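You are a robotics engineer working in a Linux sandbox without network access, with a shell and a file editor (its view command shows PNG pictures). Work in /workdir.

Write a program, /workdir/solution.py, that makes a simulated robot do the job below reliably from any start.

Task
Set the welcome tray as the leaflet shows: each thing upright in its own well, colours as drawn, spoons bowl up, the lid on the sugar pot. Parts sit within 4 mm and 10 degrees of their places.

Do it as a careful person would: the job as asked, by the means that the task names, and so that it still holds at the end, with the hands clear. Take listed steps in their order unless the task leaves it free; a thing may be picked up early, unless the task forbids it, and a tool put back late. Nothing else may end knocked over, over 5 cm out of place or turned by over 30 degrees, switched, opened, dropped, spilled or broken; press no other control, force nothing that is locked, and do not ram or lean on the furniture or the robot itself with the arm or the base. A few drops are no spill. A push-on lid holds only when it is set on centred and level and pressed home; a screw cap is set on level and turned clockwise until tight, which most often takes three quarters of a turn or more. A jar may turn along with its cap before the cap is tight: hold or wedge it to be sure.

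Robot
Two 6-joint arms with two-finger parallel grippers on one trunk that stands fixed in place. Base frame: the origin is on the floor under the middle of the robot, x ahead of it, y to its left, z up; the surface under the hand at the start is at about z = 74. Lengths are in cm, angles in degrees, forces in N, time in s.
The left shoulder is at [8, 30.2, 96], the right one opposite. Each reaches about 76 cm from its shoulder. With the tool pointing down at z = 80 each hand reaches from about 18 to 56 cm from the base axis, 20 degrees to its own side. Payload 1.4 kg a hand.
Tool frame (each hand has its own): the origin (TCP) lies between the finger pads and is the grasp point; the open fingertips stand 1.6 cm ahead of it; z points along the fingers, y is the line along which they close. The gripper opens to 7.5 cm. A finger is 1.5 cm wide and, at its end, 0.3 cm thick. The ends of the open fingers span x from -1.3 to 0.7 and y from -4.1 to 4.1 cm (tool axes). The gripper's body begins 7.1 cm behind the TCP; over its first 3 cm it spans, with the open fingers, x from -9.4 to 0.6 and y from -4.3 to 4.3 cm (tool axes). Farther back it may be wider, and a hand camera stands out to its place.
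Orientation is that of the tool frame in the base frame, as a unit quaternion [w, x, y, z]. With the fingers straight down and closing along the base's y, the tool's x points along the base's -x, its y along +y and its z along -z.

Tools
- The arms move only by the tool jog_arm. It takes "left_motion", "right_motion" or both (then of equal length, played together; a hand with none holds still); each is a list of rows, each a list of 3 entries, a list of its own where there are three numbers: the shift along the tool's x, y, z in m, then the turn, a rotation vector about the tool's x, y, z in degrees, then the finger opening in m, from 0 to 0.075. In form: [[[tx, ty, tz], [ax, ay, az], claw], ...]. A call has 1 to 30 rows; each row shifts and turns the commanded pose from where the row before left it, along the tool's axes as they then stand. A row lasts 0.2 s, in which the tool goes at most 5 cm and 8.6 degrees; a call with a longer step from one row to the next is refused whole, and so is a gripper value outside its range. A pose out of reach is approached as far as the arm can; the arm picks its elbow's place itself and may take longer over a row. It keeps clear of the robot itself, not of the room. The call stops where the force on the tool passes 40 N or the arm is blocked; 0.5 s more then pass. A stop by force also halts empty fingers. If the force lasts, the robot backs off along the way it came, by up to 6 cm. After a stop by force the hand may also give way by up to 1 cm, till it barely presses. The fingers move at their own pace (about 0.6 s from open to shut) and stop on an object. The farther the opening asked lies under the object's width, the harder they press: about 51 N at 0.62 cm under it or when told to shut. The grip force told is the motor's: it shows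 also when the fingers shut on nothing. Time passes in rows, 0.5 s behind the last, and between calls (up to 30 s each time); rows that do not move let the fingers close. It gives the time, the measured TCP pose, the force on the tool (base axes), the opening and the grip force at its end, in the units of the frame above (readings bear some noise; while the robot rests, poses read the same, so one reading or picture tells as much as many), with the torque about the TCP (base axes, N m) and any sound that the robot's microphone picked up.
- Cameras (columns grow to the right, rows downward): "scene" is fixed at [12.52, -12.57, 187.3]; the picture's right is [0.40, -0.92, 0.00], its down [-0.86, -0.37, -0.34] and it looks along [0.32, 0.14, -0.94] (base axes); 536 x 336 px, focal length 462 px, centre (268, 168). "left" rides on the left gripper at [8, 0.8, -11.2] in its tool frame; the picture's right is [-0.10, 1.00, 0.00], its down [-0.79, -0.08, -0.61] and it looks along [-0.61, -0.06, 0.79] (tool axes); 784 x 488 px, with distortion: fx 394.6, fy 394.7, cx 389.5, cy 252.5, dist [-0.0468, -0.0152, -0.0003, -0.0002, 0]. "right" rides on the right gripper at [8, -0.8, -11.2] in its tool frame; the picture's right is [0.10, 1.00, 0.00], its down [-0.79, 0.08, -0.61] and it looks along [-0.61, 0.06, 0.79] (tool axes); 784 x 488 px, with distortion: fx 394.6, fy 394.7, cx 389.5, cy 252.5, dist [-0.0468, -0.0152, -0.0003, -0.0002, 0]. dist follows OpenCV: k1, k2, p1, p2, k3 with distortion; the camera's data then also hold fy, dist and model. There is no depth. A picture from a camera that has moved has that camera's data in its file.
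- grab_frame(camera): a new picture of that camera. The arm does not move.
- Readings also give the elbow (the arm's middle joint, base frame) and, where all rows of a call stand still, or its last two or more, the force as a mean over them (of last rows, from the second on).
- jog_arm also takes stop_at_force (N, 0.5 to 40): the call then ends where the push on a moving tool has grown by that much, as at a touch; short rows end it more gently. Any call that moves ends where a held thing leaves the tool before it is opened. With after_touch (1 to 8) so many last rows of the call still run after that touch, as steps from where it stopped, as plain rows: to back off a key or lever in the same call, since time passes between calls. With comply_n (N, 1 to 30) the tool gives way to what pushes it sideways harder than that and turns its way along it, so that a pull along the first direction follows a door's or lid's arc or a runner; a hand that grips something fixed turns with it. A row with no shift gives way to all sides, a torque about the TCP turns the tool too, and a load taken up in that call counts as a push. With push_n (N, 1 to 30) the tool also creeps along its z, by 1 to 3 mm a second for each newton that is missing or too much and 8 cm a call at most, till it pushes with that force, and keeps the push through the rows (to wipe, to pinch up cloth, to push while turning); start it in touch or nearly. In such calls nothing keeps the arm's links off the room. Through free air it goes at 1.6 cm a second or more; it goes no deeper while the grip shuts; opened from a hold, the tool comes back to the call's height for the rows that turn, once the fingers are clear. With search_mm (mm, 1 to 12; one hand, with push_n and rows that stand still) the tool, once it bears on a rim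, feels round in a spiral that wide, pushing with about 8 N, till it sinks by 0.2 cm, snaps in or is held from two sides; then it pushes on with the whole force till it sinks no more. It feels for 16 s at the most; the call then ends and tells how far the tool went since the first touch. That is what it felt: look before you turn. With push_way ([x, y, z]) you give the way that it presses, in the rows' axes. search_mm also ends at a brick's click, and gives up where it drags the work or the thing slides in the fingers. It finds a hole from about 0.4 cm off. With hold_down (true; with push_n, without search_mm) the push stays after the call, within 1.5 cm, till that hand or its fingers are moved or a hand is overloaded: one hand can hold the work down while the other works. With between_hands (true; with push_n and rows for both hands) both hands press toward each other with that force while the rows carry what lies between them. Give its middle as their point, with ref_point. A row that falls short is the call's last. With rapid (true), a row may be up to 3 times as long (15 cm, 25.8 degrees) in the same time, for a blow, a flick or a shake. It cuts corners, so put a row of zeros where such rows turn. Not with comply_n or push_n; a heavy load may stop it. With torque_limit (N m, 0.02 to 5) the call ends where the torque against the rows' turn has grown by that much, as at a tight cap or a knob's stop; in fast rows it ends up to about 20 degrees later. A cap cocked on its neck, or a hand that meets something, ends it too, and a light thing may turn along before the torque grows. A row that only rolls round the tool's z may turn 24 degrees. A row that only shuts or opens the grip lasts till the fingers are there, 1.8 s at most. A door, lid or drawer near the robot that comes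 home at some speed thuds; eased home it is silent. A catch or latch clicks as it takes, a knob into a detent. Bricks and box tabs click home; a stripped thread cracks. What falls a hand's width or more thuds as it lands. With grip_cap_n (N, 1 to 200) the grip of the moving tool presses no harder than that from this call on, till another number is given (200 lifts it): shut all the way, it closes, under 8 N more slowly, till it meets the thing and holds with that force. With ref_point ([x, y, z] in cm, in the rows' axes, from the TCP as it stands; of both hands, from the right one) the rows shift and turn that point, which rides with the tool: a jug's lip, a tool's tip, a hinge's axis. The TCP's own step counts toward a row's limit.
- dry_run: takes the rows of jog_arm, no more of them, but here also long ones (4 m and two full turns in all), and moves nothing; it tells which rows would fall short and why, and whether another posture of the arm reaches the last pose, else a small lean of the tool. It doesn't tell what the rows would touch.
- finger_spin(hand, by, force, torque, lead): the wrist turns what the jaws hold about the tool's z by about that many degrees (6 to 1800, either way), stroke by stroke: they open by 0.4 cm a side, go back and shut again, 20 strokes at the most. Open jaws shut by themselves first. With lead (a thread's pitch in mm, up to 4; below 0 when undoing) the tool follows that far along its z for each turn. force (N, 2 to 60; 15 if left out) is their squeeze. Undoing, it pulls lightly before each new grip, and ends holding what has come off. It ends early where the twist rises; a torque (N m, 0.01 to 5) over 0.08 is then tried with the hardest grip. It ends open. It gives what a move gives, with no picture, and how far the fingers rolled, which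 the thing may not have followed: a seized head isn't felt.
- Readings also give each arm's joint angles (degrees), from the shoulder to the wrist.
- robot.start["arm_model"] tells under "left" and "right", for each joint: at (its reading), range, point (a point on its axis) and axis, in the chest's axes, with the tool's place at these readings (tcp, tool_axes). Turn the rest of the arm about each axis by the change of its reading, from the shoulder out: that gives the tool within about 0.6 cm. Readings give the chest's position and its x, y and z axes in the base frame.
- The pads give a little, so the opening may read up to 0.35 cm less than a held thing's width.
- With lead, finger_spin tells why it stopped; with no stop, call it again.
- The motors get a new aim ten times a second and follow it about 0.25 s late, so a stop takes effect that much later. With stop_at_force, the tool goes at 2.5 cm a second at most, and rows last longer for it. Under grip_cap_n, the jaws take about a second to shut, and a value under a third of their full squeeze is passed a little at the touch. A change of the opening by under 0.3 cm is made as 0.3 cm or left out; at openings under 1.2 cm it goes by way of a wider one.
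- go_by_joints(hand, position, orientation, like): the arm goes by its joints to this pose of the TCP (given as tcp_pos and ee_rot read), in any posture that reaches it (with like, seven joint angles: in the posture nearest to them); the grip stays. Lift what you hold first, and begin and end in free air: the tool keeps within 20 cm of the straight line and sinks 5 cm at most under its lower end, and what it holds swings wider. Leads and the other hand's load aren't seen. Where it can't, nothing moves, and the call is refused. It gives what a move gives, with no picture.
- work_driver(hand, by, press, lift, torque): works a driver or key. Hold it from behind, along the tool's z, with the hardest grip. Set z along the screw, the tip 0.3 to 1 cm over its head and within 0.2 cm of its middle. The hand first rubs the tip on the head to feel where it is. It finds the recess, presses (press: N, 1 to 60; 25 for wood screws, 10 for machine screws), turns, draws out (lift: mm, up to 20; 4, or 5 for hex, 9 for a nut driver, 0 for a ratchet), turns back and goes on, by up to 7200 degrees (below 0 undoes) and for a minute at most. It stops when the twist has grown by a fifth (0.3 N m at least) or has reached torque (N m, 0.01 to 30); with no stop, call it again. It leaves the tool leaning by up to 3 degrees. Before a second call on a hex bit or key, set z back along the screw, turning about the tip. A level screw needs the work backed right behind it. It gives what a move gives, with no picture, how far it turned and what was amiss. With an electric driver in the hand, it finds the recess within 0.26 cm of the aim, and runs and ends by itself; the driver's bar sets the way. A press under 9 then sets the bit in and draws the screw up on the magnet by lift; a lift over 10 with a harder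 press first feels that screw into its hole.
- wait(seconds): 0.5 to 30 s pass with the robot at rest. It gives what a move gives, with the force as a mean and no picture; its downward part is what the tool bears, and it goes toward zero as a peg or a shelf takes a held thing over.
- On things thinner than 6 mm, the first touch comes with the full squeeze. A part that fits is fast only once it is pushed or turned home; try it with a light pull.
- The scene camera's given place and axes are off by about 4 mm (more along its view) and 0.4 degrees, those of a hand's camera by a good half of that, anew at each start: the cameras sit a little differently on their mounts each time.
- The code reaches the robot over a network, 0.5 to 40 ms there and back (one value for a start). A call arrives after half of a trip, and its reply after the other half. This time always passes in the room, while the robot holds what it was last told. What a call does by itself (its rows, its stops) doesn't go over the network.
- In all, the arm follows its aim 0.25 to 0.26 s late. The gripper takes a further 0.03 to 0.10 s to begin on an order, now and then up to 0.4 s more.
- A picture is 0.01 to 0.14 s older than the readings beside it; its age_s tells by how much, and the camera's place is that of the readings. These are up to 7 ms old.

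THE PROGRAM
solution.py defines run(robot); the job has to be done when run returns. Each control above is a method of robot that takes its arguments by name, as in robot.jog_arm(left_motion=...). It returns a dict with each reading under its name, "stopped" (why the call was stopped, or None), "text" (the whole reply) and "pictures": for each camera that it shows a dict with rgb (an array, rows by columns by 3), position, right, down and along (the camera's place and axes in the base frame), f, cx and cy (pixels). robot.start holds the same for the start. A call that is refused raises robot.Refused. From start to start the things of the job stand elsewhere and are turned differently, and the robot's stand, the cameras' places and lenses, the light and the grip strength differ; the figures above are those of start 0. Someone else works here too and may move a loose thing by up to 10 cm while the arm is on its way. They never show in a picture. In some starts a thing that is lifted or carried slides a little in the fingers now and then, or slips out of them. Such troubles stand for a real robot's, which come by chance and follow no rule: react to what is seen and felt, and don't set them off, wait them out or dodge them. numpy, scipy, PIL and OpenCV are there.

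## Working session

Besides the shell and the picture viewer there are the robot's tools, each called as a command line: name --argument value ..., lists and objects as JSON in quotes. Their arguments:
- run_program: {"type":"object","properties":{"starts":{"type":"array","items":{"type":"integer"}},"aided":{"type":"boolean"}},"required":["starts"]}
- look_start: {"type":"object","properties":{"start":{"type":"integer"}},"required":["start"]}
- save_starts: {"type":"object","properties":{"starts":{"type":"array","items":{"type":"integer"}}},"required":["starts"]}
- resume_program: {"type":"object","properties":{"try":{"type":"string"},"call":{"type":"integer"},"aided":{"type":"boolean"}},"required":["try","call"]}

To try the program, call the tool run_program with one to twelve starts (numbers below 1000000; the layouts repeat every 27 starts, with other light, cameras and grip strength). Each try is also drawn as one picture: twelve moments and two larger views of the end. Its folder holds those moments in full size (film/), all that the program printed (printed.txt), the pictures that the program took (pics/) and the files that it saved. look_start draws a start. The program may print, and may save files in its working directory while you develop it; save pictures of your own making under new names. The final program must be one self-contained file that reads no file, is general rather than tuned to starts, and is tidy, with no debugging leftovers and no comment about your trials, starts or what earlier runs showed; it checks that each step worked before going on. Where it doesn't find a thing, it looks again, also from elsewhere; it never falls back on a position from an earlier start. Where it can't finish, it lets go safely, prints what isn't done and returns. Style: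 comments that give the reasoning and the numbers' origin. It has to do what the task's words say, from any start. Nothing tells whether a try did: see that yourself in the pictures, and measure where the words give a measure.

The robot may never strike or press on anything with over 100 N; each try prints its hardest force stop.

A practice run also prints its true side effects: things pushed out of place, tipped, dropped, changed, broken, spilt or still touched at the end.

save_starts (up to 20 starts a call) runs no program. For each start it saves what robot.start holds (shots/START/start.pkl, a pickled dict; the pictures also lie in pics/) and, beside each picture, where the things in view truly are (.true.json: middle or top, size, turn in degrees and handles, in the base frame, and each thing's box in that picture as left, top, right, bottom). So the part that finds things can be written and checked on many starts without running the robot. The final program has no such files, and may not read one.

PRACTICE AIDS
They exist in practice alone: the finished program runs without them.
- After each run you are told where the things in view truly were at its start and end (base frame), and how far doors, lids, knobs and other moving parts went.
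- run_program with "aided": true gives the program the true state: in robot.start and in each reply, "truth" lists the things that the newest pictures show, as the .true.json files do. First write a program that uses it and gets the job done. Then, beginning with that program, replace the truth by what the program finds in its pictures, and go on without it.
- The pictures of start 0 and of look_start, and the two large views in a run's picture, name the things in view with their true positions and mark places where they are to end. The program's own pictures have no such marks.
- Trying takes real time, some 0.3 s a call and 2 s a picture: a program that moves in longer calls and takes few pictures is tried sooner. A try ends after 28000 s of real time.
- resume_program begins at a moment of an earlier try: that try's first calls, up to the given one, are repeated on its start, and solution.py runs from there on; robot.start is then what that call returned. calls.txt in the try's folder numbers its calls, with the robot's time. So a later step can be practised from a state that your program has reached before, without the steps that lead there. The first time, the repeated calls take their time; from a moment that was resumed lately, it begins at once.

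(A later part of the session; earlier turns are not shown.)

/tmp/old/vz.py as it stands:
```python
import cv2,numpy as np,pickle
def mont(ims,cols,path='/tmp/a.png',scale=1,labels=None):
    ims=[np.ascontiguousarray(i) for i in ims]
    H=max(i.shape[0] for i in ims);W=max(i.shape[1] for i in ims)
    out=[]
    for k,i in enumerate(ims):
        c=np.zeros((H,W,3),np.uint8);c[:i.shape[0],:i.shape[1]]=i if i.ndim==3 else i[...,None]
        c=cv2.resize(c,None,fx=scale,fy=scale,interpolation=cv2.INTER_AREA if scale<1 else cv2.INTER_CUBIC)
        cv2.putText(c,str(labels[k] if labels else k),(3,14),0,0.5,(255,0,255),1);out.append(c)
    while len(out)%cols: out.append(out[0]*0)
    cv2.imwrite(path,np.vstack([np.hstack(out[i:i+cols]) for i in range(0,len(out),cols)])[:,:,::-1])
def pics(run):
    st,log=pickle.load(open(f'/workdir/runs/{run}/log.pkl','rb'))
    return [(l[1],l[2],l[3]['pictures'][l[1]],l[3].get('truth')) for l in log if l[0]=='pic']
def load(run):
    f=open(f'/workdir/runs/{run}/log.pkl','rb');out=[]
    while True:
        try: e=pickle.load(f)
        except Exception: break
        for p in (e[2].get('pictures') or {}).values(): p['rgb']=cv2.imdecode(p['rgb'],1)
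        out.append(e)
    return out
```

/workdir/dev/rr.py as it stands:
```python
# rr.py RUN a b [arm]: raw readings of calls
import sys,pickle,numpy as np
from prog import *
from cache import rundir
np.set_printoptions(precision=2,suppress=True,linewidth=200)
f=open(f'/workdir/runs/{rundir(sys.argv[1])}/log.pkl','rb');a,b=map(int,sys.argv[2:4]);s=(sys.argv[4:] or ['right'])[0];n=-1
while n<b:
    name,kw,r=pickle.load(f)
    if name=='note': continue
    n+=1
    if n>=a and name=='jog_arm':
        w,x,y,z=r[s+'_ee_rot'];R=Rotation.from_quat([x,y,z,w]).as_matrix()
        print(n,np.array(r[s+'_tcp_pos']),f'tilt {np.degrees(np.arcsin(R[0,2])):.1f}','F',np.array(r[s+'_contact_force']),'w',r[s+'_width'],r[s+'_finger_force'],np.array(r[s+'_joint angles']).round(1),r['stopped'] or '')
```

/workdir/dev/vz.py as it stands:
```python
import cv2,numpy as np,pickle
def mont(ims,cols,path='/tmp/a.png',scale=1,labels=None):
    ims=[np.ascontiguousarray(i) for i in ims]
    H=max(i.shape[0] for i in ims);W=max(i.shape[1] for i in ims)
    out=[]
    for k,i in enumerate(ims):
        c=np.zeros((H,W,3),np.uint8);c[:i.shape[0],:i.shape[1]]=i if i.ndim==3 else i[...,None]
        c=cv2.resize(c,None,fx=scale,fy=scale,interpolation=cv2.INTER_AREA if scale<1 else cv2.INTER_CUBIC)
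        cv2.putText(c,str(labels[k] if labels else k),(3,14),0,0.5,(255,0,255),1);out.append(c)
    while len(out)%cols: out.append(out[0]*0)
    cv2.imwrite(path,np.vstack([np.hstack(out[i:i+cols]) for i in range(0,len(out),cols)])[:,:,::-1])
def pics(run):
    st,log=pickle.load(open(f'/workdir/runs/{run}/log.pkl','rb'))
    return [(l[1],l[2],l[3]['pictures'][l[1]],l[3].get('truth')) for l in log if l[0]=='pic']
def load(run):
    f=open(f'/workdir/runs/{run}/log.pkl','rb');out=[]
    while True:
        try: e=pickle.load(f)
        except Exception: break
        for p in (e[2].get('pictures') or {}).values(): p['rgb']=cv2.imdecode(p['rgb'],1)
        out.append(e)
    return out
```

```bash
cd /workdir/dev; python sm.py -q 21 22 23 24 25 2 | cut -c1-420
```

```text
## 052_start21 1352 END cpu 272
150 green tea: L30w6.4 ! no way to set the green tea down; S L30w6.4 >30spot R-28w4.6 >-28spot R-35w4.6 >55 ****False ! the green tea does not go down there; >58spot R46w4.6 >46 True green tea c0.47 s0.97 d0.13 err[-0.01 -0.04 -0.05] tilt 1/0
588 milk: R46w4.2 ! the right arm does not reach there; R55w4.2 >55 True milk c0.68 s0.96 d0.08 err[-0.01 0.04 0.02] tilt 0/0
## 052_start22 1590 END cpu 343
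428 card: R0w0.2 >36 ! the card slipped out of the fingers; S ['card'] ! nothing found that can be moved there; S ['card'] ! nothing found that can be moved there; S ['card'] ! nothing found that can be moved there;
1087 teal capsule 2: L24w3.4 ! the teal capsule had to be looked at from elsewhere; S ['card'] R24w3.4 >24 True teal capsule 2 c0.58 s0.91 d0.03 err[-0.  -0.01 0.03] tilt 0/0
1215 cup 1: R12w5.7 ~ cup s0.60 c0.42 t0 h44 -> s0.60 c0.58 t22 h-165; ! the cup needs another grip; R24w5.7 >24 True cup 1 c0.44 s0.68 d0.06 err[-0.08 -0.01 0.14] tilt 0/0
1266 cup 2: R27w5.7 ! the cup needs another grip; R19w5.7 >12 True cup 2 c0.61 s0.73 d0.15 err[-0.07 0.14 0.06] tilt 0/0
1327 card: ! nothing found that can be moved there; S ['card'] ! nothing found that can be moved there; S ['card'] ! nothing found that can be moved there;
1458 card: ! nothing found that can be moved there; S ['card'] ! nothing found that can be moved there; S ['card'] ! nothing found that can be moved there; ! card;
## 052_start23 1039 END cpu 210
231 shortbread 2: R36w1.6 ! the right arm does not reach there; S R46w1.6 >46 True shortbread 2 c0.63 s0.73 d0.22 err[ 0.02 0.04 -0.01] tilt 0/0
576 lid: R12w1.3 ! the lid slipped out of the fingers; S R12w1.3 >12 True lid c0.59 s0.93 d0.19 [-0.09 -5.33 80.86] 
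727 gold capsule 1: L0w3.4 ~ gold capsule s0.39 c0.30 t0 h74 -> s0.79 c0.42 t84 h96; ! the gold capsule needs another grip; L0w3.4 >0 True gold capsule 1 c0.60 s0.97 d0.10 err[-0.1  0.01 -0.02] tilt 1/0
808 gold capsule 2: L-38w3.4 >46 slid *None >38 True gold capsule 2 c0.53 s0.89 d0.23 err[-0.03 0.01 0.03] tilt 1/0
950 cup 2: R24w5.7 ! the cup needs another grip; R24w5.7 ! the cup needs another grip; R24w5.7 ! the cup needs another grip; R24w5.7 ! the cup needs another grip; R24w5.7 >24 ! The tray is set.; True cup 2 c0.65 s0.67 d0.06 err[-0.11 0.05 0.15] tilt 0/0
## 052_start24  906 END cpu 191
379 milk: R36w4.2 ! the right arm fell short; ! the right arm fell short; S (pot)R24w5.2 >24spot R-39w2.85 ! the milk is not where it was; S R1w2.85 ! the fingers shut at 0.0 cm on the milk; S R23w4.2 >-0spot R-35w4.2 ! the milk needs another grip; R55w4.2 >-35 *****False ! the milk does not go down there; ! the right arm fell short; ! the milk does not go down there; >-41spot R24w4.2 >24 *****False ! the milk does n
## 052_start25  933 END cpu 196
270 milk: R36w4.2 ! the milk needs another grip; R36w4.2 >36 True milk c0.71 s0.86 d0.11 err[-0.03 0.02 -0.01] tilt 0/0
## 052_start2 1106 END cpu 235
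122 green tea: L24w2.2 ~ shortbread s0.35 c0.32 t0 h-174 -> s0.48 c0.24 t26 h83; >24 True green tea c0.51 s0.93 d0.12 err[-0.04 0.01 0.01] tilt 0/0
196 shortbread 1: L20w1.6 >46 slid None >26spot L46w3.0 >46 * True shortbread 1 c0.40 s0.92 d0.15 err[-0.03 0.08 0.01] tilt 0/0
579 pot: R-0w5.2 ! the pot slipped out of the fingers; S R-0w5.2 >0 True pot c0.42 s0.63 d0.15 [-0.11 -5.4 78.2 ] 
768 gold capsule 1: L-0w3.4 ! the gold capsule had to be looked at from elsewhere; S L0w3.4 >-0 True gold capsule 1 c0.62 s0.87 d0.04 err[-0.01 0.07 -0.02] tilt 1/0
992 cup 2: R24w5.7 >24 R24w5.7 >24 ** ! The tray is set.; True cup 2 c0.55 s0.54 d0.30 err[-0.19 0.03 0.2 ] tilt 1/0
```

```bash
cd /workdir/dev; awk '$1+0>=428 && $1+0<=520' ../runs/052_start22/log.txt | cut -c1-170 | head -90
```

```text
 428 ===== card cpu 129
 430 PICK card right [  8.86 -36.74  80.83] lean 0 w0.2 site [ 0.   0.  10.1] [ -12.   60.  -44.   60.    3. -101.]
 433   pic 93 right 14/0.39 d0.01,0.01 30/0.83 d0.12,0.18 30/0.57 d2.86,0.09
 436   pic 94 right 10/0.29 d0.01,0.01 30/0.88 d0.13,0.18 35/0.78 d2.80,0.06
 437    glide [-0.37 -0.16 -0.38] miss [ 0.01 -0.04 -0.11] 0.4 
 438    glide [ 0.31  0.04 -1.01] miss [ 0.12 -0.04  0.31] 0.5 
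 439    glide [ 0.1   0.04 -1.08] miss [ 0.09 -0.03  0.24] 0.4 
 440    glide [-0.09  0.03 -0.24] miss [ 0.15 -0.1   0.39] 0.6 
 441    glide [-0.15  0.1  -0.39] miss [-0.2  -0.02 -0.58] 0.6 
 442    glide [0.2  0.02 0.58] miss [ 0.08 -0.    0.14] 0.2 
 443   shut (9.0,) 0.31 13.2
 444    glide [-0.82  0.    0.1 ] miss [ 0.77 -0.12 -0.02] 1.6 [ 10.92 -36.84  76.1 ]
 445    glide [-0.15  0.12  0.48] miss [ 0.18 -0.05 -0.44] 0.1 [ 10.95 -36.75  76.14]
 446    glide [0.43 0.05 0.66] miss [-0.38  0.02 -0.66] 1.5 [ 11.   -36.66  76.14]
 447    glide [ 0.99 -0.02  0.85] miss [-1.02  0.07 -0.98] 2.8 [ 11.01 -36.6   76.02]
 448    glide [ 1.62 -0.07  1.03] miss [-1.33  0.06 -0.72] 3.6 [ 11.43 -36.6   76.37]
 449    glide [-0.89 -0.06  0.12] miss [ 0.36 -0.05 -0.19] 0.7 [ 10.65 -36.73  76.24]
 450    glide [-0.09  0.05  0.51] miss [ 0.15 -0.03 -0.34] 0.1 [ 10.69 -36.73  76.4 ]
 451    glide [-1.02  0.03  0.11] miss [ 0.91 -0.09 -0.19] 1.9 [ 10.55 -36.79  76.31]
 452    glide [-0.13  0.09  0.5 ] miss [ 0.2  -0.02 -0.47] 0.2 [ 10.66 -36.7   76.35]
 453    glide [0.4  0.02 0.64] miss [-0.41  0.05 -0.67] 1.3 [ 10.67 -36.61  76.33]
 454    glide [ 1.01 -0.05  0.82] miss [-0.88  0.09 -0.67] 2.5 [ 10.84 -36.56  76.49]
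 455    glide [-0.95 -0.09  0.13] miss [ 0.53  0.   -0.12] 1.3 [ 10.29 -36.7   76.46]
 456    glide [-0.03  0.    0.49] miss [ 0.14  0.11 -0.29] 0.2 [ 10.37 -36.56  76.66]
 457    glide [-1.01 -0.11  0.13] miss [ 0.82 -0.01 -0.26] 1.8 [ 10.14 -36.72  76.51]
 458    glide [-0.08  0.01  0.49] miss [ 0.13  0.12 -0.32] 0.4 [ 10.22 -36.51  76.68]
 459    glide [-0.9  -0.12  0.15] miss [ 0.83  0.08 -0.14] 1.9 [ 10.12 -36.56  76.69]
 460    glide [-0.06 -0.08  0.52] miss [ 0.04  0.17 -0.44] 0.5 [ 10.07 -36.46  76.76]
 461    glide [ 0.56 -0.17  0.69] miss [-0.6   0.14 -0.4 ] 1.6 [ 10.06 -36.53  77.05]
 462    glide [-0.05 -0.14  0.51] miss [-0.05  0.04  0.42] 0.4 [ 10.02 -36.68  77.99]
 463    glide [ 0.16 -0.04  0.49] miss [-0.02  0.03  0.12] 0.5 [ 10.23 -36.71  78.62]
 464   shut (40.0,) 0.14 31.5
 468   witness dist 44 angle 53 slant 77 cpu 1.2
 468  PUT [10.25  2.   75.8 ] 1.6 lean 36 [ 31.  63. -43.  40. -17. -63.]
 469    glide [-3.67 -0.5  -1.18] miss [ 0.03  0.32 -0.28] 0.3 [10.74  2.64 79.14]
 470   pic 95 right 175/0.88 d0.04,0.05
 471   pic 96 left 247/0.80 d0.04,0.05
 471   load  s0.87 w0.14 dh [ 0.14 -0.    0.09  0.14  2.36  0.04] foot [10.83  2.37 79.04] 
 472    glide [-0.1  -0.45 -0.36] miss [-0.08 -0.07 -0.04] 0.2 [10.58  2.33 78.66]
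 473    glide [ 0.08  0.07 -0.36] miss [ 0.01 -0.    0.19] 0.2 [10.67  2.4  78.5 ]
 474    glide [-0.01  0.   -1.19] miss [0.19 0.06 0.54] 0.8 [11.    2.47 77.92]
 475    glide [-0.19 -0.06 -0.56] miss [0.14 0.04 0.48] 0.9 [10.96  2.47 77.86]
 476    glide [-0.59 -0.04 -0.69] miss [0.73 0.11 0.85] 2.4 [10.87  2.56 77.9 ]
 477    glide [-0.12 -0.11 -0.68] miss [0.15 0.09 0.56] 0.9 [11.12  2.53 77.9 ]
 478    glide [-0.96 -0.09 -0.74] miss [0.7  0.07 0.96] 2.2 [10.59  2.53 77.99]
 479    glide [-0.16 -0.07 -0.73] miss [ 0.15 -0.01  0.64] 0.9 [10.87  2.42 78.04]
 480    glide [-0.89  0.01 -0.87] miss [0.53 0.08 0.58] 1.9 [10.19  2.5  77.58]
 481    glide [-0.19 -0.08 -0.71] miss [ 0.09 -0.09  0.52] 0.4 [10.34  2.29 77.53]
 482    glide [ 0.07 -1.51  0.03] miss [-0.09  0.78  0.04] 1.4 [10.31  1.79 77.63]
 483    glide [ 0.09 -0.78  0.11] miss [-0.09  0.64 -0.  ] 1.5 [10.29  1.68 77.73]
 484    glide [ 0.09  0.26 -0.63] miss [-0.01  0.02  0.59] 1.2 [10.38  1.9  77.68]
 485   pic 97 right 176/0.90 d0.02,0.03
 486   pic 98 left 236/0.80 d0.02,0.01
 486   load  s0.81 w0.14 dh [ 0.01  0.04  0.1  -0.38 -0.55  0.21] foot [10.36  2.02 77.58] 
 488   shut (9.0,) 0.17 12.3
 490    glide [ 1.77 -0.05 -1.81] miss [-0.03  0.02  0.3 ] 0.7 [13.12  2.11 77.63]
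 492    glide [ 2.12 -0.1  -0.15] miss [0.13 0.14 0.22] 0.5 [16.2   2.16 78.14]
 493    glide [ 0.56 -0.14 -0.34] miss [0.   0.06 0.09] 0.2 [16.7   2.09 77.85]
 494    glide [-0.69 -0.06 -0.16] miss [-0.05 -0.19 -0.47] 0.7 [15.87  1.77 77.13]
 495   pic 99 right 32/0.30 d0.03,0.01 59/0.56 d0.09,0.03 55/0.52 d0.09,0.02
 496   pic 100 left 240/0.77 d0.01,0.01
 497   shut (9.0,) 0.0 44.1
 498 PRINT card: the card slipped out of the fingers
 502 SEARCH ['card']
 505   pic 101 right 194/0.80 d0.02,0.08
 508   pic 102 right 319/0.90 d0.04,0.06
 511   pic 103 right 306/0.81 d0.04,0.09
 514   pic 104 right 265/0.66 d0.01,0.03 271/0.67 d0.09,0.11
 514   confirm red jam True  c0.58 s0.83 d0.05  err[-0.04  0.1  -0.  ] tilt 0/0
 514   confirm orange jam True  c0.69 s0.80 d0.08  err[-0.    0.01  0.  ] tilt 0/0
 514   confirm gold capsule True  c0.71 s1.00 d0.12  err[-0.01 -0.01  0.  ] tilt 0/0
 514   confirm cup True  c0.36 s0.74 d0.08  err[-0.18 -0.08  0.  ] tilt 0/0
 514   confirm purple jam True  c0.41 s0.87 d0.23  err[-0.04  0.27 -0.01] tilt 90/90
 517   pic 105 right 362/0.84 d0.03,0.12
 520   pic 106 right 267/0.82 d0.04,0.10
```

```bash
cd /workdir/dev; python ov.py 052_start22 97:card:9 98:card:9 -99:card:11 -100:card:11 -101:card:14 -103:card:14; python rr.py 052_start22 484 497 | cut -c1-170
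```

```text
484 [58.2  -6.58 87.83] tilt 28.7 F [-2.9 -1.4  0.6] w 0.14 31.3 [ 29.2  49.2   0.   63.2  37.   94.5 -58.8] 
487 [58.14 -6.65 87.87] tilt 28.9 F [-2.9 -1.3 -1. ] w 0.14 31.3 [ 29.2  48.7   0.   64.3  36.2  94.4 -58.8] 
488 [58.2  -6.61 88.14] tilt 29.0 F [-2.2 -1.2 -0.7] w 0.17 12.3 [ 29.2  48.7   0.   63.7  36.7  94.4 -58.8] 
489 [58.78 -6.32 88.58] tilt 30.6 F [ 0.4  0.  -0.4] w 1.16 0.1 [ 29.2  48.7   0.   63.4  35.3  94.5 -59.2] 
490 [60.5  -6.36 86.99] tilt 33.5 F [-2.  -0.5  0.8] w 1.16 0.1 [ 29.1  51.8   0.   63.2  30.4  96.9 -62.7] 
491 [60.64 -6.29 86.98] tilt 33.5 F [-3.1 -1.3  0.4] w 3.06 0.0 [ 29.1  52.1   0.   62.7  30.6  96.9 -62.9] 
492 [62.92 -6.34 87.11] tilt 37.9 F [0.2 0.1 0.6] w 3.06 0.1 [ 28.6  54.6   0.   60.3  26.5  98.8 -64.8] 
493 [63.46 -6.43 86.84] tilt 37.5 F [-2.8 -2.2  0.5] w 3.06 0.1 [ 28.2  56.3   0.   57.4  28.   98.4 -64.8] 
494 [62.74 -6.58 86.32] tilt 37.0 F [ 3.7  1.6 -0.1] w 3.06 0.1 [ 28.4  55.1   0.   60.6  26.5  98.6 -64.5] 
497 [62.88 -6.59 86.75] tilt 37.9 F [ 1.6  2.  -0.1] w 0.0 44.1 [ 28.4  54.6   0.   61.   26.   98.8 -64.5] Traceback (most recent call last):
  File "/workdir/dev/ov.py", line 23, in <module>
    p=a.lstrip('-').split(':');ims.append(draw(F[int(p[0])],p[1] if len(p)>1 else None,float(p[2]) if len(p)>2 else None,marks=a[0]!='-'));lab.append(a)
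                                          ~~~~^^^^^^^^^^^^^^^^^^^^^^^^^^^^^^^^^^^^^^^^^^^^^^^^^^^^^^^^^^^^^^^^^^^^^^^^^^^^^^^^^^^^^^^^^^^
  File "/workdir/dev/ov.py", line 8, in draw
    th=min([t for t in T if t.name.startswith(name)],key=lambda t:np.linalg.norm(t.centre-v.eye)-100*any(a['load'] is not None and T.index(t)==a['load'] for a in f['extra']['arms'].values()))
ValueError: min() iterable argument is empty
```

View /tmp/a.png

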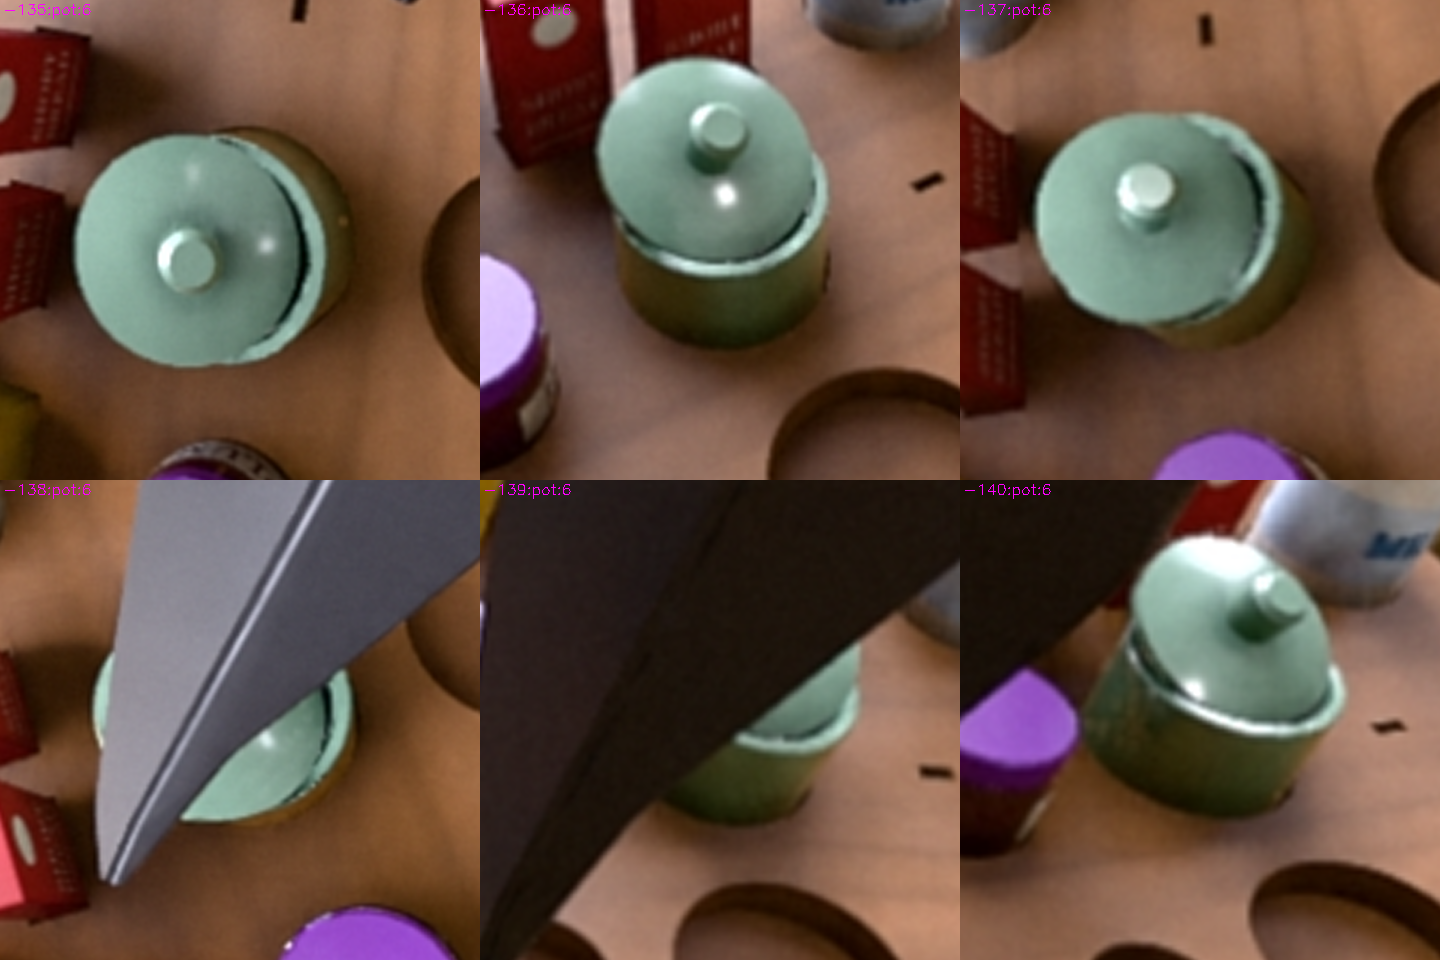

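```bash
cd /workdir/dev; python ov.py 052_start22 97:card:9 98:card:9 -99:card:11 -100:card:11 -101:yellow:14 -103:yellow:14
```

```text
(no output)
```

View /tmp/a.png

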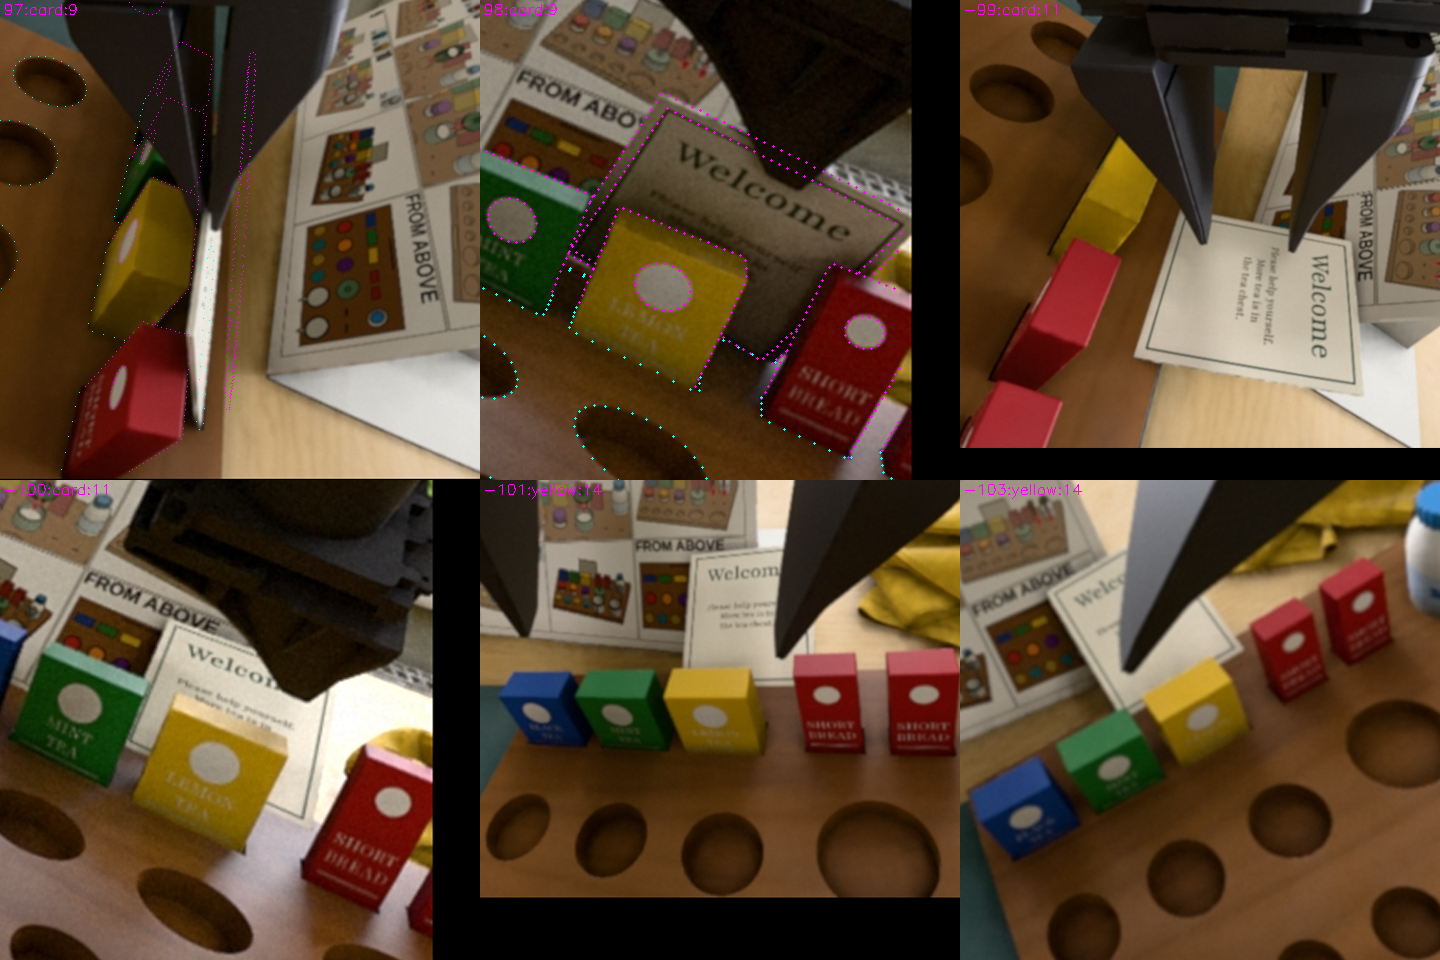

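```bash
cd /workdir/dev; cat ../src/50_arm.py
```

```text
# ------------------------------------------------------------------------------------- an arm

class Calibration:
    """Kalman filter for how an arm's true pose differs from what its motors read."""

    # Standard deviations beforehand, sized to the errors of some millimetres and 2 to 6 degrees.
    OFFSET, SAG, PLAY, FOOT, MOUNT, DRIFT = (slice(*s) for s in ((0, 6), (6, 12), (12, 18), (18, 24), (24, 30), (30, 36)))
    SIGMA = np.r_[1.2, 0.8, 0.8, 2.0, 2.0, 2.5,         # zero of each joint
                  0.01, 0.1, 0.1, 0.25, 0.25, 0.1,      # sag, in degrees per N m of the arm's weight
                  [0.07] * 6,                           # backlash
                  0.8, 0.8, 0.4, 0.5, 0.6, 0.6,         # the arm's foot against the tray
                  [0.25] * 3, [0.25] * 3,               # the camera on the hand
                  [0.04] * 3, [0.07] * 3]               # the rest, which changes with the posture

    def __init__(self, foot):
        self.nominal_foot = foot
        self.state = np.zeros(len(self.SIGMA))
        self.doubt = np.diag(self.SIGMA ** 2)
        self.sightings = 0

    @property
    def foot(self):
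        return nudge(self.nominal_foot, self.state[self.FOOT])

    @property
    def mount_error(self):
        return nudge(np.eye(4), self.state[self.MOUNT])

    @staticmethod
    def axes(frames):
        return np.stack([f[..., :3, k] for f, k in zip(frames, (2, 1, 1, 1, 2, 0))], -2)

    def weight_torques(self, frames):
        """Of the links' rough masses (kg) on each joint, in N m."""
        joints = np.stack([f[..., :3, 3] for f in frames[:6]], -2)
        hand = frames[5][..., :3, 3] + 6 * frames[5][..., :3, 0]
        loads = (((joints[..., 1, :] + joints[..., 2, :]) / 2, 1.5, 2), ((joints[..., 2, :] + joints[..., 3, :]) / 2, 1.0, 3),
                 (joints[..., 4, :], 0.5, 4), (hand, 1.0, 6))
        moment = sum(np.cross(at[..., None, :] - joints, -0.0981 * mass * Z) * (np.arange(6) < borne_by)[:, None]
                     for at, mass, borne_by in loads)
        return (moment * self.axes(frames)).sum(-1)

    def joint_error(self, q, play=0.0):
        s = self.state
        return s[self.OFFSET] + s[self.SAG] * self.weight_torques(forward(q)) + s[self.PLAY] * play

    def predict(self, q, play, mount):
        """The camera's pose at the joint readings q, and its derivative by the state."""
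        frames = [self.foot @ f for f in forward(q + self.joint_error(q, play))]
        tool = frames[6]
        camera = nudge(tool @ self.mount_error @ mount, self.state[self.DRIFT])
        eye = camera[:3, 3]
        joints = np.array([np.r_[np.cross(axis, eye - f[:3, 3]) * np.radians(1), axis]
                           for f, axis in zip(frames, self.axes(frames))]).T
        return camera, np.hstack([joints, joints * self.weight_torques(frames), joints * play, lever(eye - self.foot[:3, 3]),
                                  lever(eye - tool[:3, 3]) @ np.kron(np.eye(2), tool[:3, :3]), np.eye(6)])

    def moved(self, by):
        """What was learnt about the drift fades over some 30 degrees of joint travel."""
        keep = np.ones(len(self.state))
        keep[self.DRIFT] = np.exp(-np.linalg.norm(by) / 30)
        self.state *= keep
        self.doubt = self.doubt * np.outer(keep, keep) + np.diag(self.SIGMA ** 2 * (1 - keep ** 2))

    def learn(self, slope, step, information):
        """Takes in a fit that moved the camera by `step` from the prediction."""
        # No picture is trusted beyond 0.2 mm and 0.04 degrees; the first ones less, as the
        # derivatives are still taken some degrees away from the truth.
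        floor = spread(0.02, 0.04) * (100 if self.sightings < 2 else 1)
        before = slope @ self.doubt @ slope.T
        pull = (information + inv(before)) @ step
        gain = self.doubt @ slope.T @ inv(np.eye(6) + information @ (before + floor))
        self.state = self.state + gain @ pull
        self.doubt = self.doubt - gain @ information @ slope @ self.doubt
        self.doubt = (self.doubt + self.doubt.T) / 2
        self.sightings += 1


# Friction leaves each joint about so many degrees short of its aim.
LAG = np.array([0.06, 0.33, 0.1, 0.14, 0.16, 0.08])


class Arm:
    """One arm.  `joints`, `tool` and all targets are true values; only `read` and `aim` are the motors'."""

    def __init__(self, robot, name, base):
        self.robot, self.name = robot, name
        self.foot_in_base = shift(6, 30 * SIDE[name], 96)
        self.calibration = Calibration(base @ self.foot_in_base)
        self.play = np.zeros(6)
        self.reply = robot.start
        self.read = self.aim = self.to_joints(self.reading())
        self.dragged = self.aim             # where friction alone would have left the joints
        self.width = self.opening = min(robot.start[name + "_width"], FULLY_OPEN)
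        picture = robot.start["pictures"][name]
        self.lens = Lens(picture)
        self.given_mount = inv(self.reading()) @ camera_pose(picture)
        self.mount = self.given_mount       # the camera's true pose on the fingers' frame
        self.mat_rgb = None
        self.load = None                    # the thing in the hand
        self.hold = None                    # its pose in the tool's frame
        self.gripped = 0.0                  # the opening at which it is held; 0 once it has slipped out
        self.parked = False
        self.other = None                   # the other arm

    def reading(self):
        w, x, y, z = self.reply[self.name + "_ee_rot"]
        m = shift(*self.reply[self.name + "_tcp_pos"])
        m[:3, :3] = Rotation.from_quat([x, y, z, w]).as_matrix()
        return m

    def to_joints(self, tool_in_base):
        return inverse(inv(self.foot_in_base) @ tool_in_base)

    def note(self, read):
        """Takes a new joint reading.  Backlash changes sides within 0.3 degrees of travel."""
        if np.isfinite(read).all():
            self.play = np.clip(self.play + (read - self.read) / 0.3, -1, 1)
            self.calibration.moved(read - self.read)
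            self.read = read

    @property
    def base(self):
        """The pose of the robot's base, midway between where the two arms' calibrations put it."""
        own, other = (arm.calibration.foot @ inv(arm.foot_in_base) for arm in (self, self.other))
        return nudge(own, between(own, other) / 2)

    @property
    def flange(self):
        """From the end of the kinematic chain to the fingers' frame."""
        return self.calibration.mount_error @ self.given_mount @ inv(self.mount)

    @property
    def tool(self):
        return self.calibration.predict(self.read, self.play, self.given_mount)[0] @ inv(self.mount)

    @property
    def joints(self):
        return self.read + self.calibration.joint_error(self.read, self.play)

    def pose_at(self, q):
        return self.calibration.foot @ forward(q)[6] @ self.flange

    def solve(self, tools):
        return inverse(inv(self.calibration.foot) @ tools @ inv(self.flange))

    @property
    def stops(self):
        """The joints' lowest and highest angles; the true ones and the readings both have to keep within the ranges."""
        offset = self.calibration.state[Calibration.OFFSET]
        return JOINT_LOW + np.maximum(offset, 0), JOINT_HIGH + np.minimum(offset, 0)

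    def slack(self, q):
        """Degrees to the nearest joint stop; -inf beyond reach."""
        low, high = self.stops
        return np.nan_to_num(np.minimum(q - low, high - q).min(-1), nan=-np.inf)

    def within_reach(self, column):
        """Joint angles for column coordinates; the wrist is drawn in and tilted where it has to be."""
        low, high = self.stops
        column, reach = np.array(column), np.hypot(*to_column(low + 1)[1:3])
        column[..., 1] = np.minimum(column[..., 1], np.sqrt(np.maximum(reach ** 2 - column[..., 2] ** 2, 0)))
        q = from_column(column)
        q[..., 3] = np.clip(q[..., 3], low[3] + 1, high[3] - 1)
        return q

    def raised(self, q, by):
        return self.within_reach(to_column(q) + (0, 0, by, 0, 0, 0))

    def for_motors(self, q):
        return q - self.calibration.joint_error(q, self.play)

    def rows(self, aims):
        tools = forward(np.vstack([self.aim, aims]))[6]
        steps = inv(tools[:-1]) @ tools[1:]
        spins = Rotation.from_matrix(steps[:, :3, :3]).as_rotvec(degrees=True)
        return {self.name + "_motion": [[(s[:3, 3] / 100).tolist(), r.tolist(), self.opening / 100]
                                        for s, r in zip(steps, spins)]}

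    def send(self, aims, **options):
        """Plays motor aims, one a row; raises Trouble if the arm was stopped or has lost its load."""
        self.parked, aims = False, np.array(aims)
        for _ in range(12):
            try:
                self.reply = self.robot.jog_arm(**self.rows(aims[:30]), **options)
            except self.robot.Refused as refusal:
                raise Trouble(f"the {self.name} arm refuses: {refusal}") from refusal
            self.width, stopped = self.reply[self.name + "_width"], self.reply["stopped"] or ""
            self.dragged = functools.reduce(lambda q, aim: np.clip(q, aim - LAG, aim + LAG), aims[:30], self.read)
            self.note(self.to_joints(self.reading()))
            self.aim = self.read if stopped else aims[:30][-1]
            # The robot also says so when a thing only shifts, as the card does when it snaps into line.
            gone = "left the tool" in stopped
            least = 0.04 if self.gripped < 1 else self.gripped - 0.6 if gone else 0.3
            if self.gripped and self.width < least:
                self.gripped = 0.0
                raise Trouble(f"the {self.load.name} slipped out of the fingers")
            if gone:
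                aims = self.paced(aims[np.linalg.norm(aims - self.read, axis=1).argmin():], 1.0)
            elif stopped:
                raise Trouble(f"the {self.name} arm {stopped}")
            elif not len(aims := aims[30:]):
                return
        raise Trouble(f"the {self.name} arm keeps stopping")

    def trim(self, most):
        """After a move through free air, half of the miss is put down to sag and drift, which last."""
        miss = np.clip(between(*forward([self.dragged, self.read])[6]), -most, most)
        aim = inverse(nudge(forward(self.aim)[6], miss - np.clip(miss / 2, -0.25, 0.25)))
        self.aim = aim if np.isfinite(aim).all() else self.aim

    def paced(self, aims, pace):
        """Rows along a dense path of motor aims, of `pace` cm or 7.5 degrees at most.

        They start gently and end more gently still, so that the soft arm comes to rest without swinging.
        """
        aims = np.vstack([self.aim, aims])
        tools = forward(aims)[6]
        steps = inv(tools[:-1]) @ tools[1:]
        spin = np.degrees(Rotation.from_matrix(steps[:, :3, :3]).magnitude())
        time = np.r_[0, np.cumsum(np.maximum(np.linalg.norm(steps[:, :3, 3], axis=1) / pace, spin / 7.5) + 1e-6)]
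        for count in itertools.count(2):
            k = np.arange(count)
            ticks = np.cumsum(np.minimum(np.minimum((k + 1) / 2.5, ((count - k) / 3.5) ** 1.5), 1))
            if ticks[-1] >= time[-1]:
                ticks = np.r_[ticks / ticks[-1], 1] * time[-1]
                return np.stack([np.interp(ticks, time, column) for column in aims.T], 1)

    def follow(self, path, pace=4.0):
        """Travels along a dense path of joint angles."""
        self.send(self.paced(self.for_motors(path), pace))
        # Sag explains a centimetre; beyond that the controller has held the arm back.
        if np.linalg.norm(forward(self.aim)[6][:3, 3] - forward(self.read)[6][:3, 3]) > 2:
            self.aim = self.read
            raise Trouble(f"the {self.name} arm fell short")
        self.trim(np.inf)

    def rise(self, by):
        self.follow(np.linspace(self.joints, self.raised(self.joints, by), 8), 2.0)

    def travel_to(self, poses):
        """By how much the motors have to turn for the tool to go from where it is to these poses."""
        path = self.solve(np.array([self.tool, *poses]))
        if self.slack(path[1:]).min() < -4 or not np.isfinite(path).all():
            raise Trouble(f"the {self.name} arm does not reach there")
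        return self.for_motors(path[1:]) - self.for_motors(path[0])

    def glide(self, target, pace=1.2, touching=False):
        """Moves the tool straight to a pose near by, leading each joint by its lag.

        Against something in the way it presses with about 0.5 N for each millimetre left to go.
        """
        here, times = self.tool, np.linspace(0, 1, 7)[1:]
        path = self.read + self.travel_to([nudge(here, t * between(here, target)) for t in times])
        lead = LAG * np.clip((path[-1] - self.read) / 0.05, -1, 1)
        push = self.aim - np.clip(self.aim, self.read - LAG, self.read + LAG)
        self.send(self.paced(path + lead + np.outer(1 - times, push), pace))
        if not touching:
            self.trim(0.5)

    def stir(self, radius):
        """Circles about the present aim, so that a thing pressed on a rim finds the opening."""
        angles = np.radians(np.arange(0, 481, 40))
        radii = radius * np.minimum(np.minimum(angles, angles[::-1]) / 1.2, 1)
        self.send(self.aim + self.travel_to(shift(radii * np.cos(angles), radii * np.sin(angles)) @ self.tool))

    def relax(self):
        """Takes off whatever push the arm exerts; friction keeps it where it is."""
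        self.send(self.paced([self.read], 1.0))

    def open(self, opening, rows=2):
        self.opening, self.gripped = float(min(opening, FULLY_OPEN)), 0.0
        self.send([self.aim] * rows)

    def shut(self, force):
        self.opening = 0.0
        self.send([self.aim] * 4, grip_cap_n=force)

    def allows(self, path):
        """Whether the controller, which keeps the arm off the robot itself, would follow this path."""
        aims = self.paced(self.for_motors(path), 2.5)
        aims = aims[np.unique(np.linspace(0, len(aims) - 1, 30).round().astype(int))]
        try:
            return "fall short" not in self.robot.dry_run(**self.rows(aims))["text"]
        except self.robot.Refused:
            return False

    def off_platform(self, q, balls):
        """The room between the hand and the foot plate as the controller sees it, which goes by the readings."""
        points = apply(self.foot_in_base @ forward(self.for_motors(q))[6], balls[..., :3])
        return ((abs(points) - (PLATFORM[0][1], PLATFORM[1][1], PLATFORM[2])).max(-1) - balls[..., 3]).min(-1)

    def balls(self):
        """Balls that cover the hand and what it holds."""
        balls = hand_balls(max(self.width, self.opening))
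        if self.load:
            points = apply(self.hold, self.load.kind.bumpers)
            balls = np.vstack([balls, np.c_[points, np.zeros(len(points))]])
        return balls

    def body(self, q):
        """The centres, in the tray's frame, and the radii of balls that cover the arm and its load in postures."""
        joints = [(self.calibration.foot @ frame)[..., :3, 3] for frame in forward(q)[1:5]]
        links = [np.linspace(a, b, 7, axis=-2) for a, b in zip(joints, joints[1:])]
        hand = self.balls()
        return np.concatenate([*links, apply(self.pose_at(q), hand[:, :3])], -2), np.r_[[5.0] * 21, hand[:, 3] + 0.6]

    def bulk(self, q):
        """Those balls (x, y, z, radius) in one posture that hide more than the fingers do."""
        centres, radii = self.body(q)
        return np.c_[centres, radii][radii > 0.6]

    def apart(self, postures, others):
        """For each posture the least gap to the other arm in any of its postures."""
        (centres, radii), (far, sizes) = self.body(postures), self.other.body(others)
        return np.array([(cdist(own, far.reshape(-1, 3)) - radii[:, None] - np.tile(sizes, len(others))).min() for own in centres])

    def fingers(self):
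        """The fingers as blockers."""
        tool = self.tool
        return [(Solid(corners), tool, 0.08) for corners in finger_pieces(self.width)]

    def look(self, blockers):
        """Takes a picture, finds the camera's true pose from it and improves the calibration."""
        picture = self.robot.grab_frame(camera=self.name)["pictures"][self.name]
        self.note(self.to_joints(camera_pose(picture) @ inv(self.given_mount)))
        cal, other = self.calibration, self.other
        guess, slope = cal.predict(self.read, self.play, self.given_mount)
        view = View(picture, guess)
        view.read, view.play = self.read, self.play
        view.with_fingers = self.lens.free_mask(self.mount) & view.past_plate(self.base) & view.beside(
            (ball[:3] + ball[3] * SIGHTS[::5], 0) for ball in other.bulk(other.joints))
        view.free = view.with_fingers & self.lens.free_mask(self.mount, self.width) & view.beside(
            (apply(other.tool, corners), 0.2) for corners in finger_pieces(other.width))
        blockers = blockers + [(solid, arm.tool @ arm.hold, 0.4) for arm in (self, other) if arm.load for solid in arm.load.kind.solids]
        unsure = np.sqrt(np.trace((slope @ cal.doubt @ slope.T)[3:, 3:]))
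        best, to_beat = None, 0
        # Should the picture fit badly, the arm may have been bent by a touch, or the mat been pushed. Half of
        # the edges fit even if the pose is off along the others, so a wider search may still gain much.
        for tries, wider, pushed, least, gain, enough in ((60 if unsure > 2 else 8 if unsure > 0.6 else 1, 1, 0, 20, 1, 0.72),
                                                          (12, 8, 0, 40, 1.15, 0.6), (40, 2, 1.2, 90, 1.35, 0)):
            doubt = cal.doubt.copy()
            doubt[cal.FOOT, cal.FOOT] += spread((pushed, pushed, 0), (0, 0, pushed))
            information, count, share = align(view, guess, wider * slope @ doubt @ slope.T, blockers, tries)
            # While the arm is uncalibrated, only a wide view of the wells rules out a false fit.
            if share > 0.5 and count > max(120 if unsure > 2 else least, gain * to_beat):
                best, to_beat = (doubt, between(guess, view.pose), information), count
            if best and share > enough:
                break
        if best:
            cal.doubt, step, information = best
            cal.learn(slope, step, information)
        view.pose = cal.predict(self.read, self.play, self.given_mount)[0]
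        self.mat_rgb = view.classify(self.mat_rgb)
        return view

    def realign(self, view, blockers):
        """Sets the pose of an earlier view anew, with all that has been learnt since."""
        cal = copy.deepcopy(self.calibration)
        cal.moved(np.inf)
        guess, slope = cal.predict(view.read, view.play, self.given_mount)
        if align(view, guess, slope @ cal.doubt @ slope.T, blockers)[2] < 0.5:
            view.pose = guess
        self.mat_rgb = view.classify(self.mat_rgb)

    def find_fingers(self, views):
        """Fits the camera's place on the hand to the open fingers, which alone stay sharp in the views' mean."""
        mean = copy.copy(views[0])
        mean.rgb = np.mean([view.rgb for view in views], 0, dtype=np.float32)
        mean.free, mean.pose = self.lens.free_mask(), self.given_mount.copy()
        parts = []
        for side in (1, -1):
            corners = (FINGER_OUTLINE + self.width / 2 * Y) * (1, side, 1)
            for a, b, count in zip(corners, corners[1:], (14, 8, 3, 2, 10, 16)):
                parts += [(a + (b - a) * (k + 0.5) / count, side * unit(b - a)) for k in range(count)]
        points, along = np.array(parts).transpose(1, 0, 2)
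        outward = unit(np.cross(along, points - mean.eye))
        outward *= np.sign(outward[25, 2])          # point 25 is on a fingertip's end
        for span in narrowing(14) + [2.5] * 2:
            found, across, weight = mean.edges(points, along, outward, span, lambda c, *_: -c.sum(-1) / 1.7)
            miss, slope = mean.linearise(points, mean.eye, found, across)
            slope, w, firm = slope[:, :3], robust(miss, weight, span), np.eye(3) / 0.25 ** 2
            pull = slope.T * w @ miss + firm @ (self.given_mount[:3, 3] - mean.eye)
            mean.pose[:3, 3] += np.linalg.solve(slope.T * w @ slope + firm, pull)
        self.mount = mean.pose


def route(arm, start, end, room, balls, margin=1.5):
    """A dense path of joint angles between two postures that keeps clear of the room and the other arm, or None.

    The lowest path is preferred, since a thing that slips out of the fingers then falls least.
    """
    a, b = to_column(start), to_column(end)
    ends = arm.pose_at(np.array([start, end]))
    clear = np.minimum(room.clearance(ends, balls), margin) - 0.1
    for rise, pull_in in ((0, 0), (2, 0), (4, 0), (6, 0), (8, 0), (11, 0), (8, 6), (12, 6), (15, 10), (18, 14), (-np.inf, 0)):
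        first, last = a.copy(), b.copy()
        first[2], last[2] = np.maximum((a[2], b[2]), max(a[2], b[2]) + rise)
        t = np.linspace(0, 1, 36)[:, None]
        across = first + (last - first) * t - pull_in * np.sin(np.pi * t) * (0, 1, 0, 0, 0, 0)
        up, down = (np.linspace(*pair, 2 + int(abs(pair[0][2] - pair[1][2]))) for pair in ((a, first), (last, b)))
        path = arm.within_reach(np.vstack([up, across, down]))
        path[0], path[-1] = start, end
        if arm.slack(path[2:-2]).min() < min(0, *arm.slack(path[[0, -1]])) or not np.isfinite(path).all():
            continue
        # Near its ends a path may be as tight as they are.
        poses = arm.pose_at(path)
        aside = np.linalg.norm(poses[:, None, :2, 3] - ends[:, :2, 3], axis=-1) + abs(path[:, None, 5] - path[[0, -1], 5]) / 10
        if (room.clearance(poses, balls) >= np.minimum((clear + 0.5 * np.maximum(aside - 0.3, 0)).min(1), margin)).all():
            # The controller keeps the links apart, but not the fingers and the cameras.
            gaps = arm.apart(path, arm.other.joints[None])
            if gaps.min() > min(gaps[0] - 0.3, margin):
                return path
    return None
```

```bash
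cd /workdir/dev; grep -n "CARD_PINCH\|def askew\|def swung\|def tilt_of" -A3 ../src/55_plan.py | head -70; cat rr.py; cat xc.py
```

```text
11:CARD_PINCH = 9.8                 # the fingertips pinch the top 1.4 cm of the card, about this height
12-SLANT = 0.6                      # the sine of the steepest line along which the fingers may close
13-
14-
--
42:    "card": grips([90, 270], 0.2, [CARD_PINCH + 0.3], leans=(-15, 0, 12), span=1.0),
43-    **{name: grips([0], 4.0, (3.3, 3.8, 2.5), depths=(0.6, 1.1)) for name in KINDS if "jam" in name},
44-    "pot": grips([0], 5.2, (3.0, 3.4)),
45-    "lid": grips([0], 1.3, [2.3], depths=[1.05]),
--
80:def askew(seat, tilt, lean=0.0):
81-    """The pose that the card would have in line with fingers of that tilt, while it has that lean in its slot.
82-
83-    The card is held by its faces, and with the tool upright the slots are often out of reach.
--
86:    return SEATS[seat][0] @ turn(Y, -lean) @ shift(z=CARD_PINCH) @ turn(Y, lean - tilt) @ shift(z=-CARD_PINCH)
87-
88-
89:def tilt_of(tool):
90-    """By how much the fingers point away from the robot."""
91-    return 90 - angle_between(tool[:3, 2], X)
92-
--
94:def swung(tool, angle):
95-    """The tool turned away from the robot about the wrist; a degree is 0.4 cm at the fingers and 0.6 at the card's foot."""
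96-    wrist = apply(tool, -(HAND + WRIST) * Z)
97-    return shift(*wrist) @ turn(Y, -angle) @ shift(*-wrist) @ tool
# rr.py RUN a b [arm]: raw readings of calls
import sys,pickle,numpy as np
from prog import *
from cache import rundir
np.set_printoptions(precision=2,suppress=True,linewidth=200)
f=open(f'/workdir/runs/{rundir(sys.argv[1])}/log.pkl','rb');a,b=map(int,sys.argv[2:4]);s=(sys.argv[4:] or ['right'])[0];n=-1
while n<b:
    name,kw,r=pickle.load(f)
    if name=='note': continue
    n+=1
    if n>=a and name=='jog_arm':
        w,x,y,z=r[s+'_ee_rot'];R=Rotation.from_quat([x,y,z,w]).as_matrix()
        print(n,np.array(r[s+'_tcp_pos']),f'tilt {np.degrees(np.arcsin(R[0,2])):.1f}','F',np.array(r[s+'_contact_force']),'w',r[s+'_width'],r[s+'_finger_force'],np.array(r[s+'_joint angles']).round(1),r['stopped'] or '')
# only the card, several times
def _work(J):
    if _RES: _restore(J,_RES)
    else: J.locate_tray(); J.survey()
    _G.maxtr=6; _G.budget=_G.R.n+_CB
    J.fulfil('card')
    for k in range(_AGAIN):
        if J.placed('card'):
            _log('===== again')
            try: J.advance('card',[])
            except Trouble as t:
                print(t); J.recover(); J.fulfil('card')
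    raise _Abort()
Job.work=_work
_RES=None;_AGAIN=1;_CB=250
_ex=examine
def examine(name,g,v,b,reach=.5,known=False):
    r=_ex(name,g,v,b,reach,known)
    if name=='card' and _G.J.arms[0].load: _log('  slotfit',between(SEATS['card'][0],r.pose),r.seat,f's{r.share:.2f}')
    return r
def _cn(arm,T): return apply(T@arm.hold,np.array([-.1,4.5*SIDE[arm.name],0]))-(10.25,2+4.5*SIDE[arm.name],77.4)
def _a_gl(arm,r,b,t,*a,**k):
    if arm.load and arm.load.name=='card':
        near=abs(arm.tool[1,3])<15
        _log('     cc','aim',_cn(arm,t) if near else t[:3,3],'is',_cn(arm,arm.tool) if near else arm.tool[:3,3],'w',arm.width,'f',arm.reply[arm.name+'_finger_force'])
_wrap(Arm,'glide',_a_gl)
_wrap(Job,'check_load',lambda J,r,b,arm:_log('     cc seen',_cn(arm,arm.tool),between(np.eye(4),arm.load.pose)[3:]))
_wrap(Job,'confirm',lambda J,r,b,th,v:_log('     cardpose',between(SEATS['card'][0],_G.seen.pose)) if th.name=='card' and _G.seen and th.seat!='card 2' else None)
```

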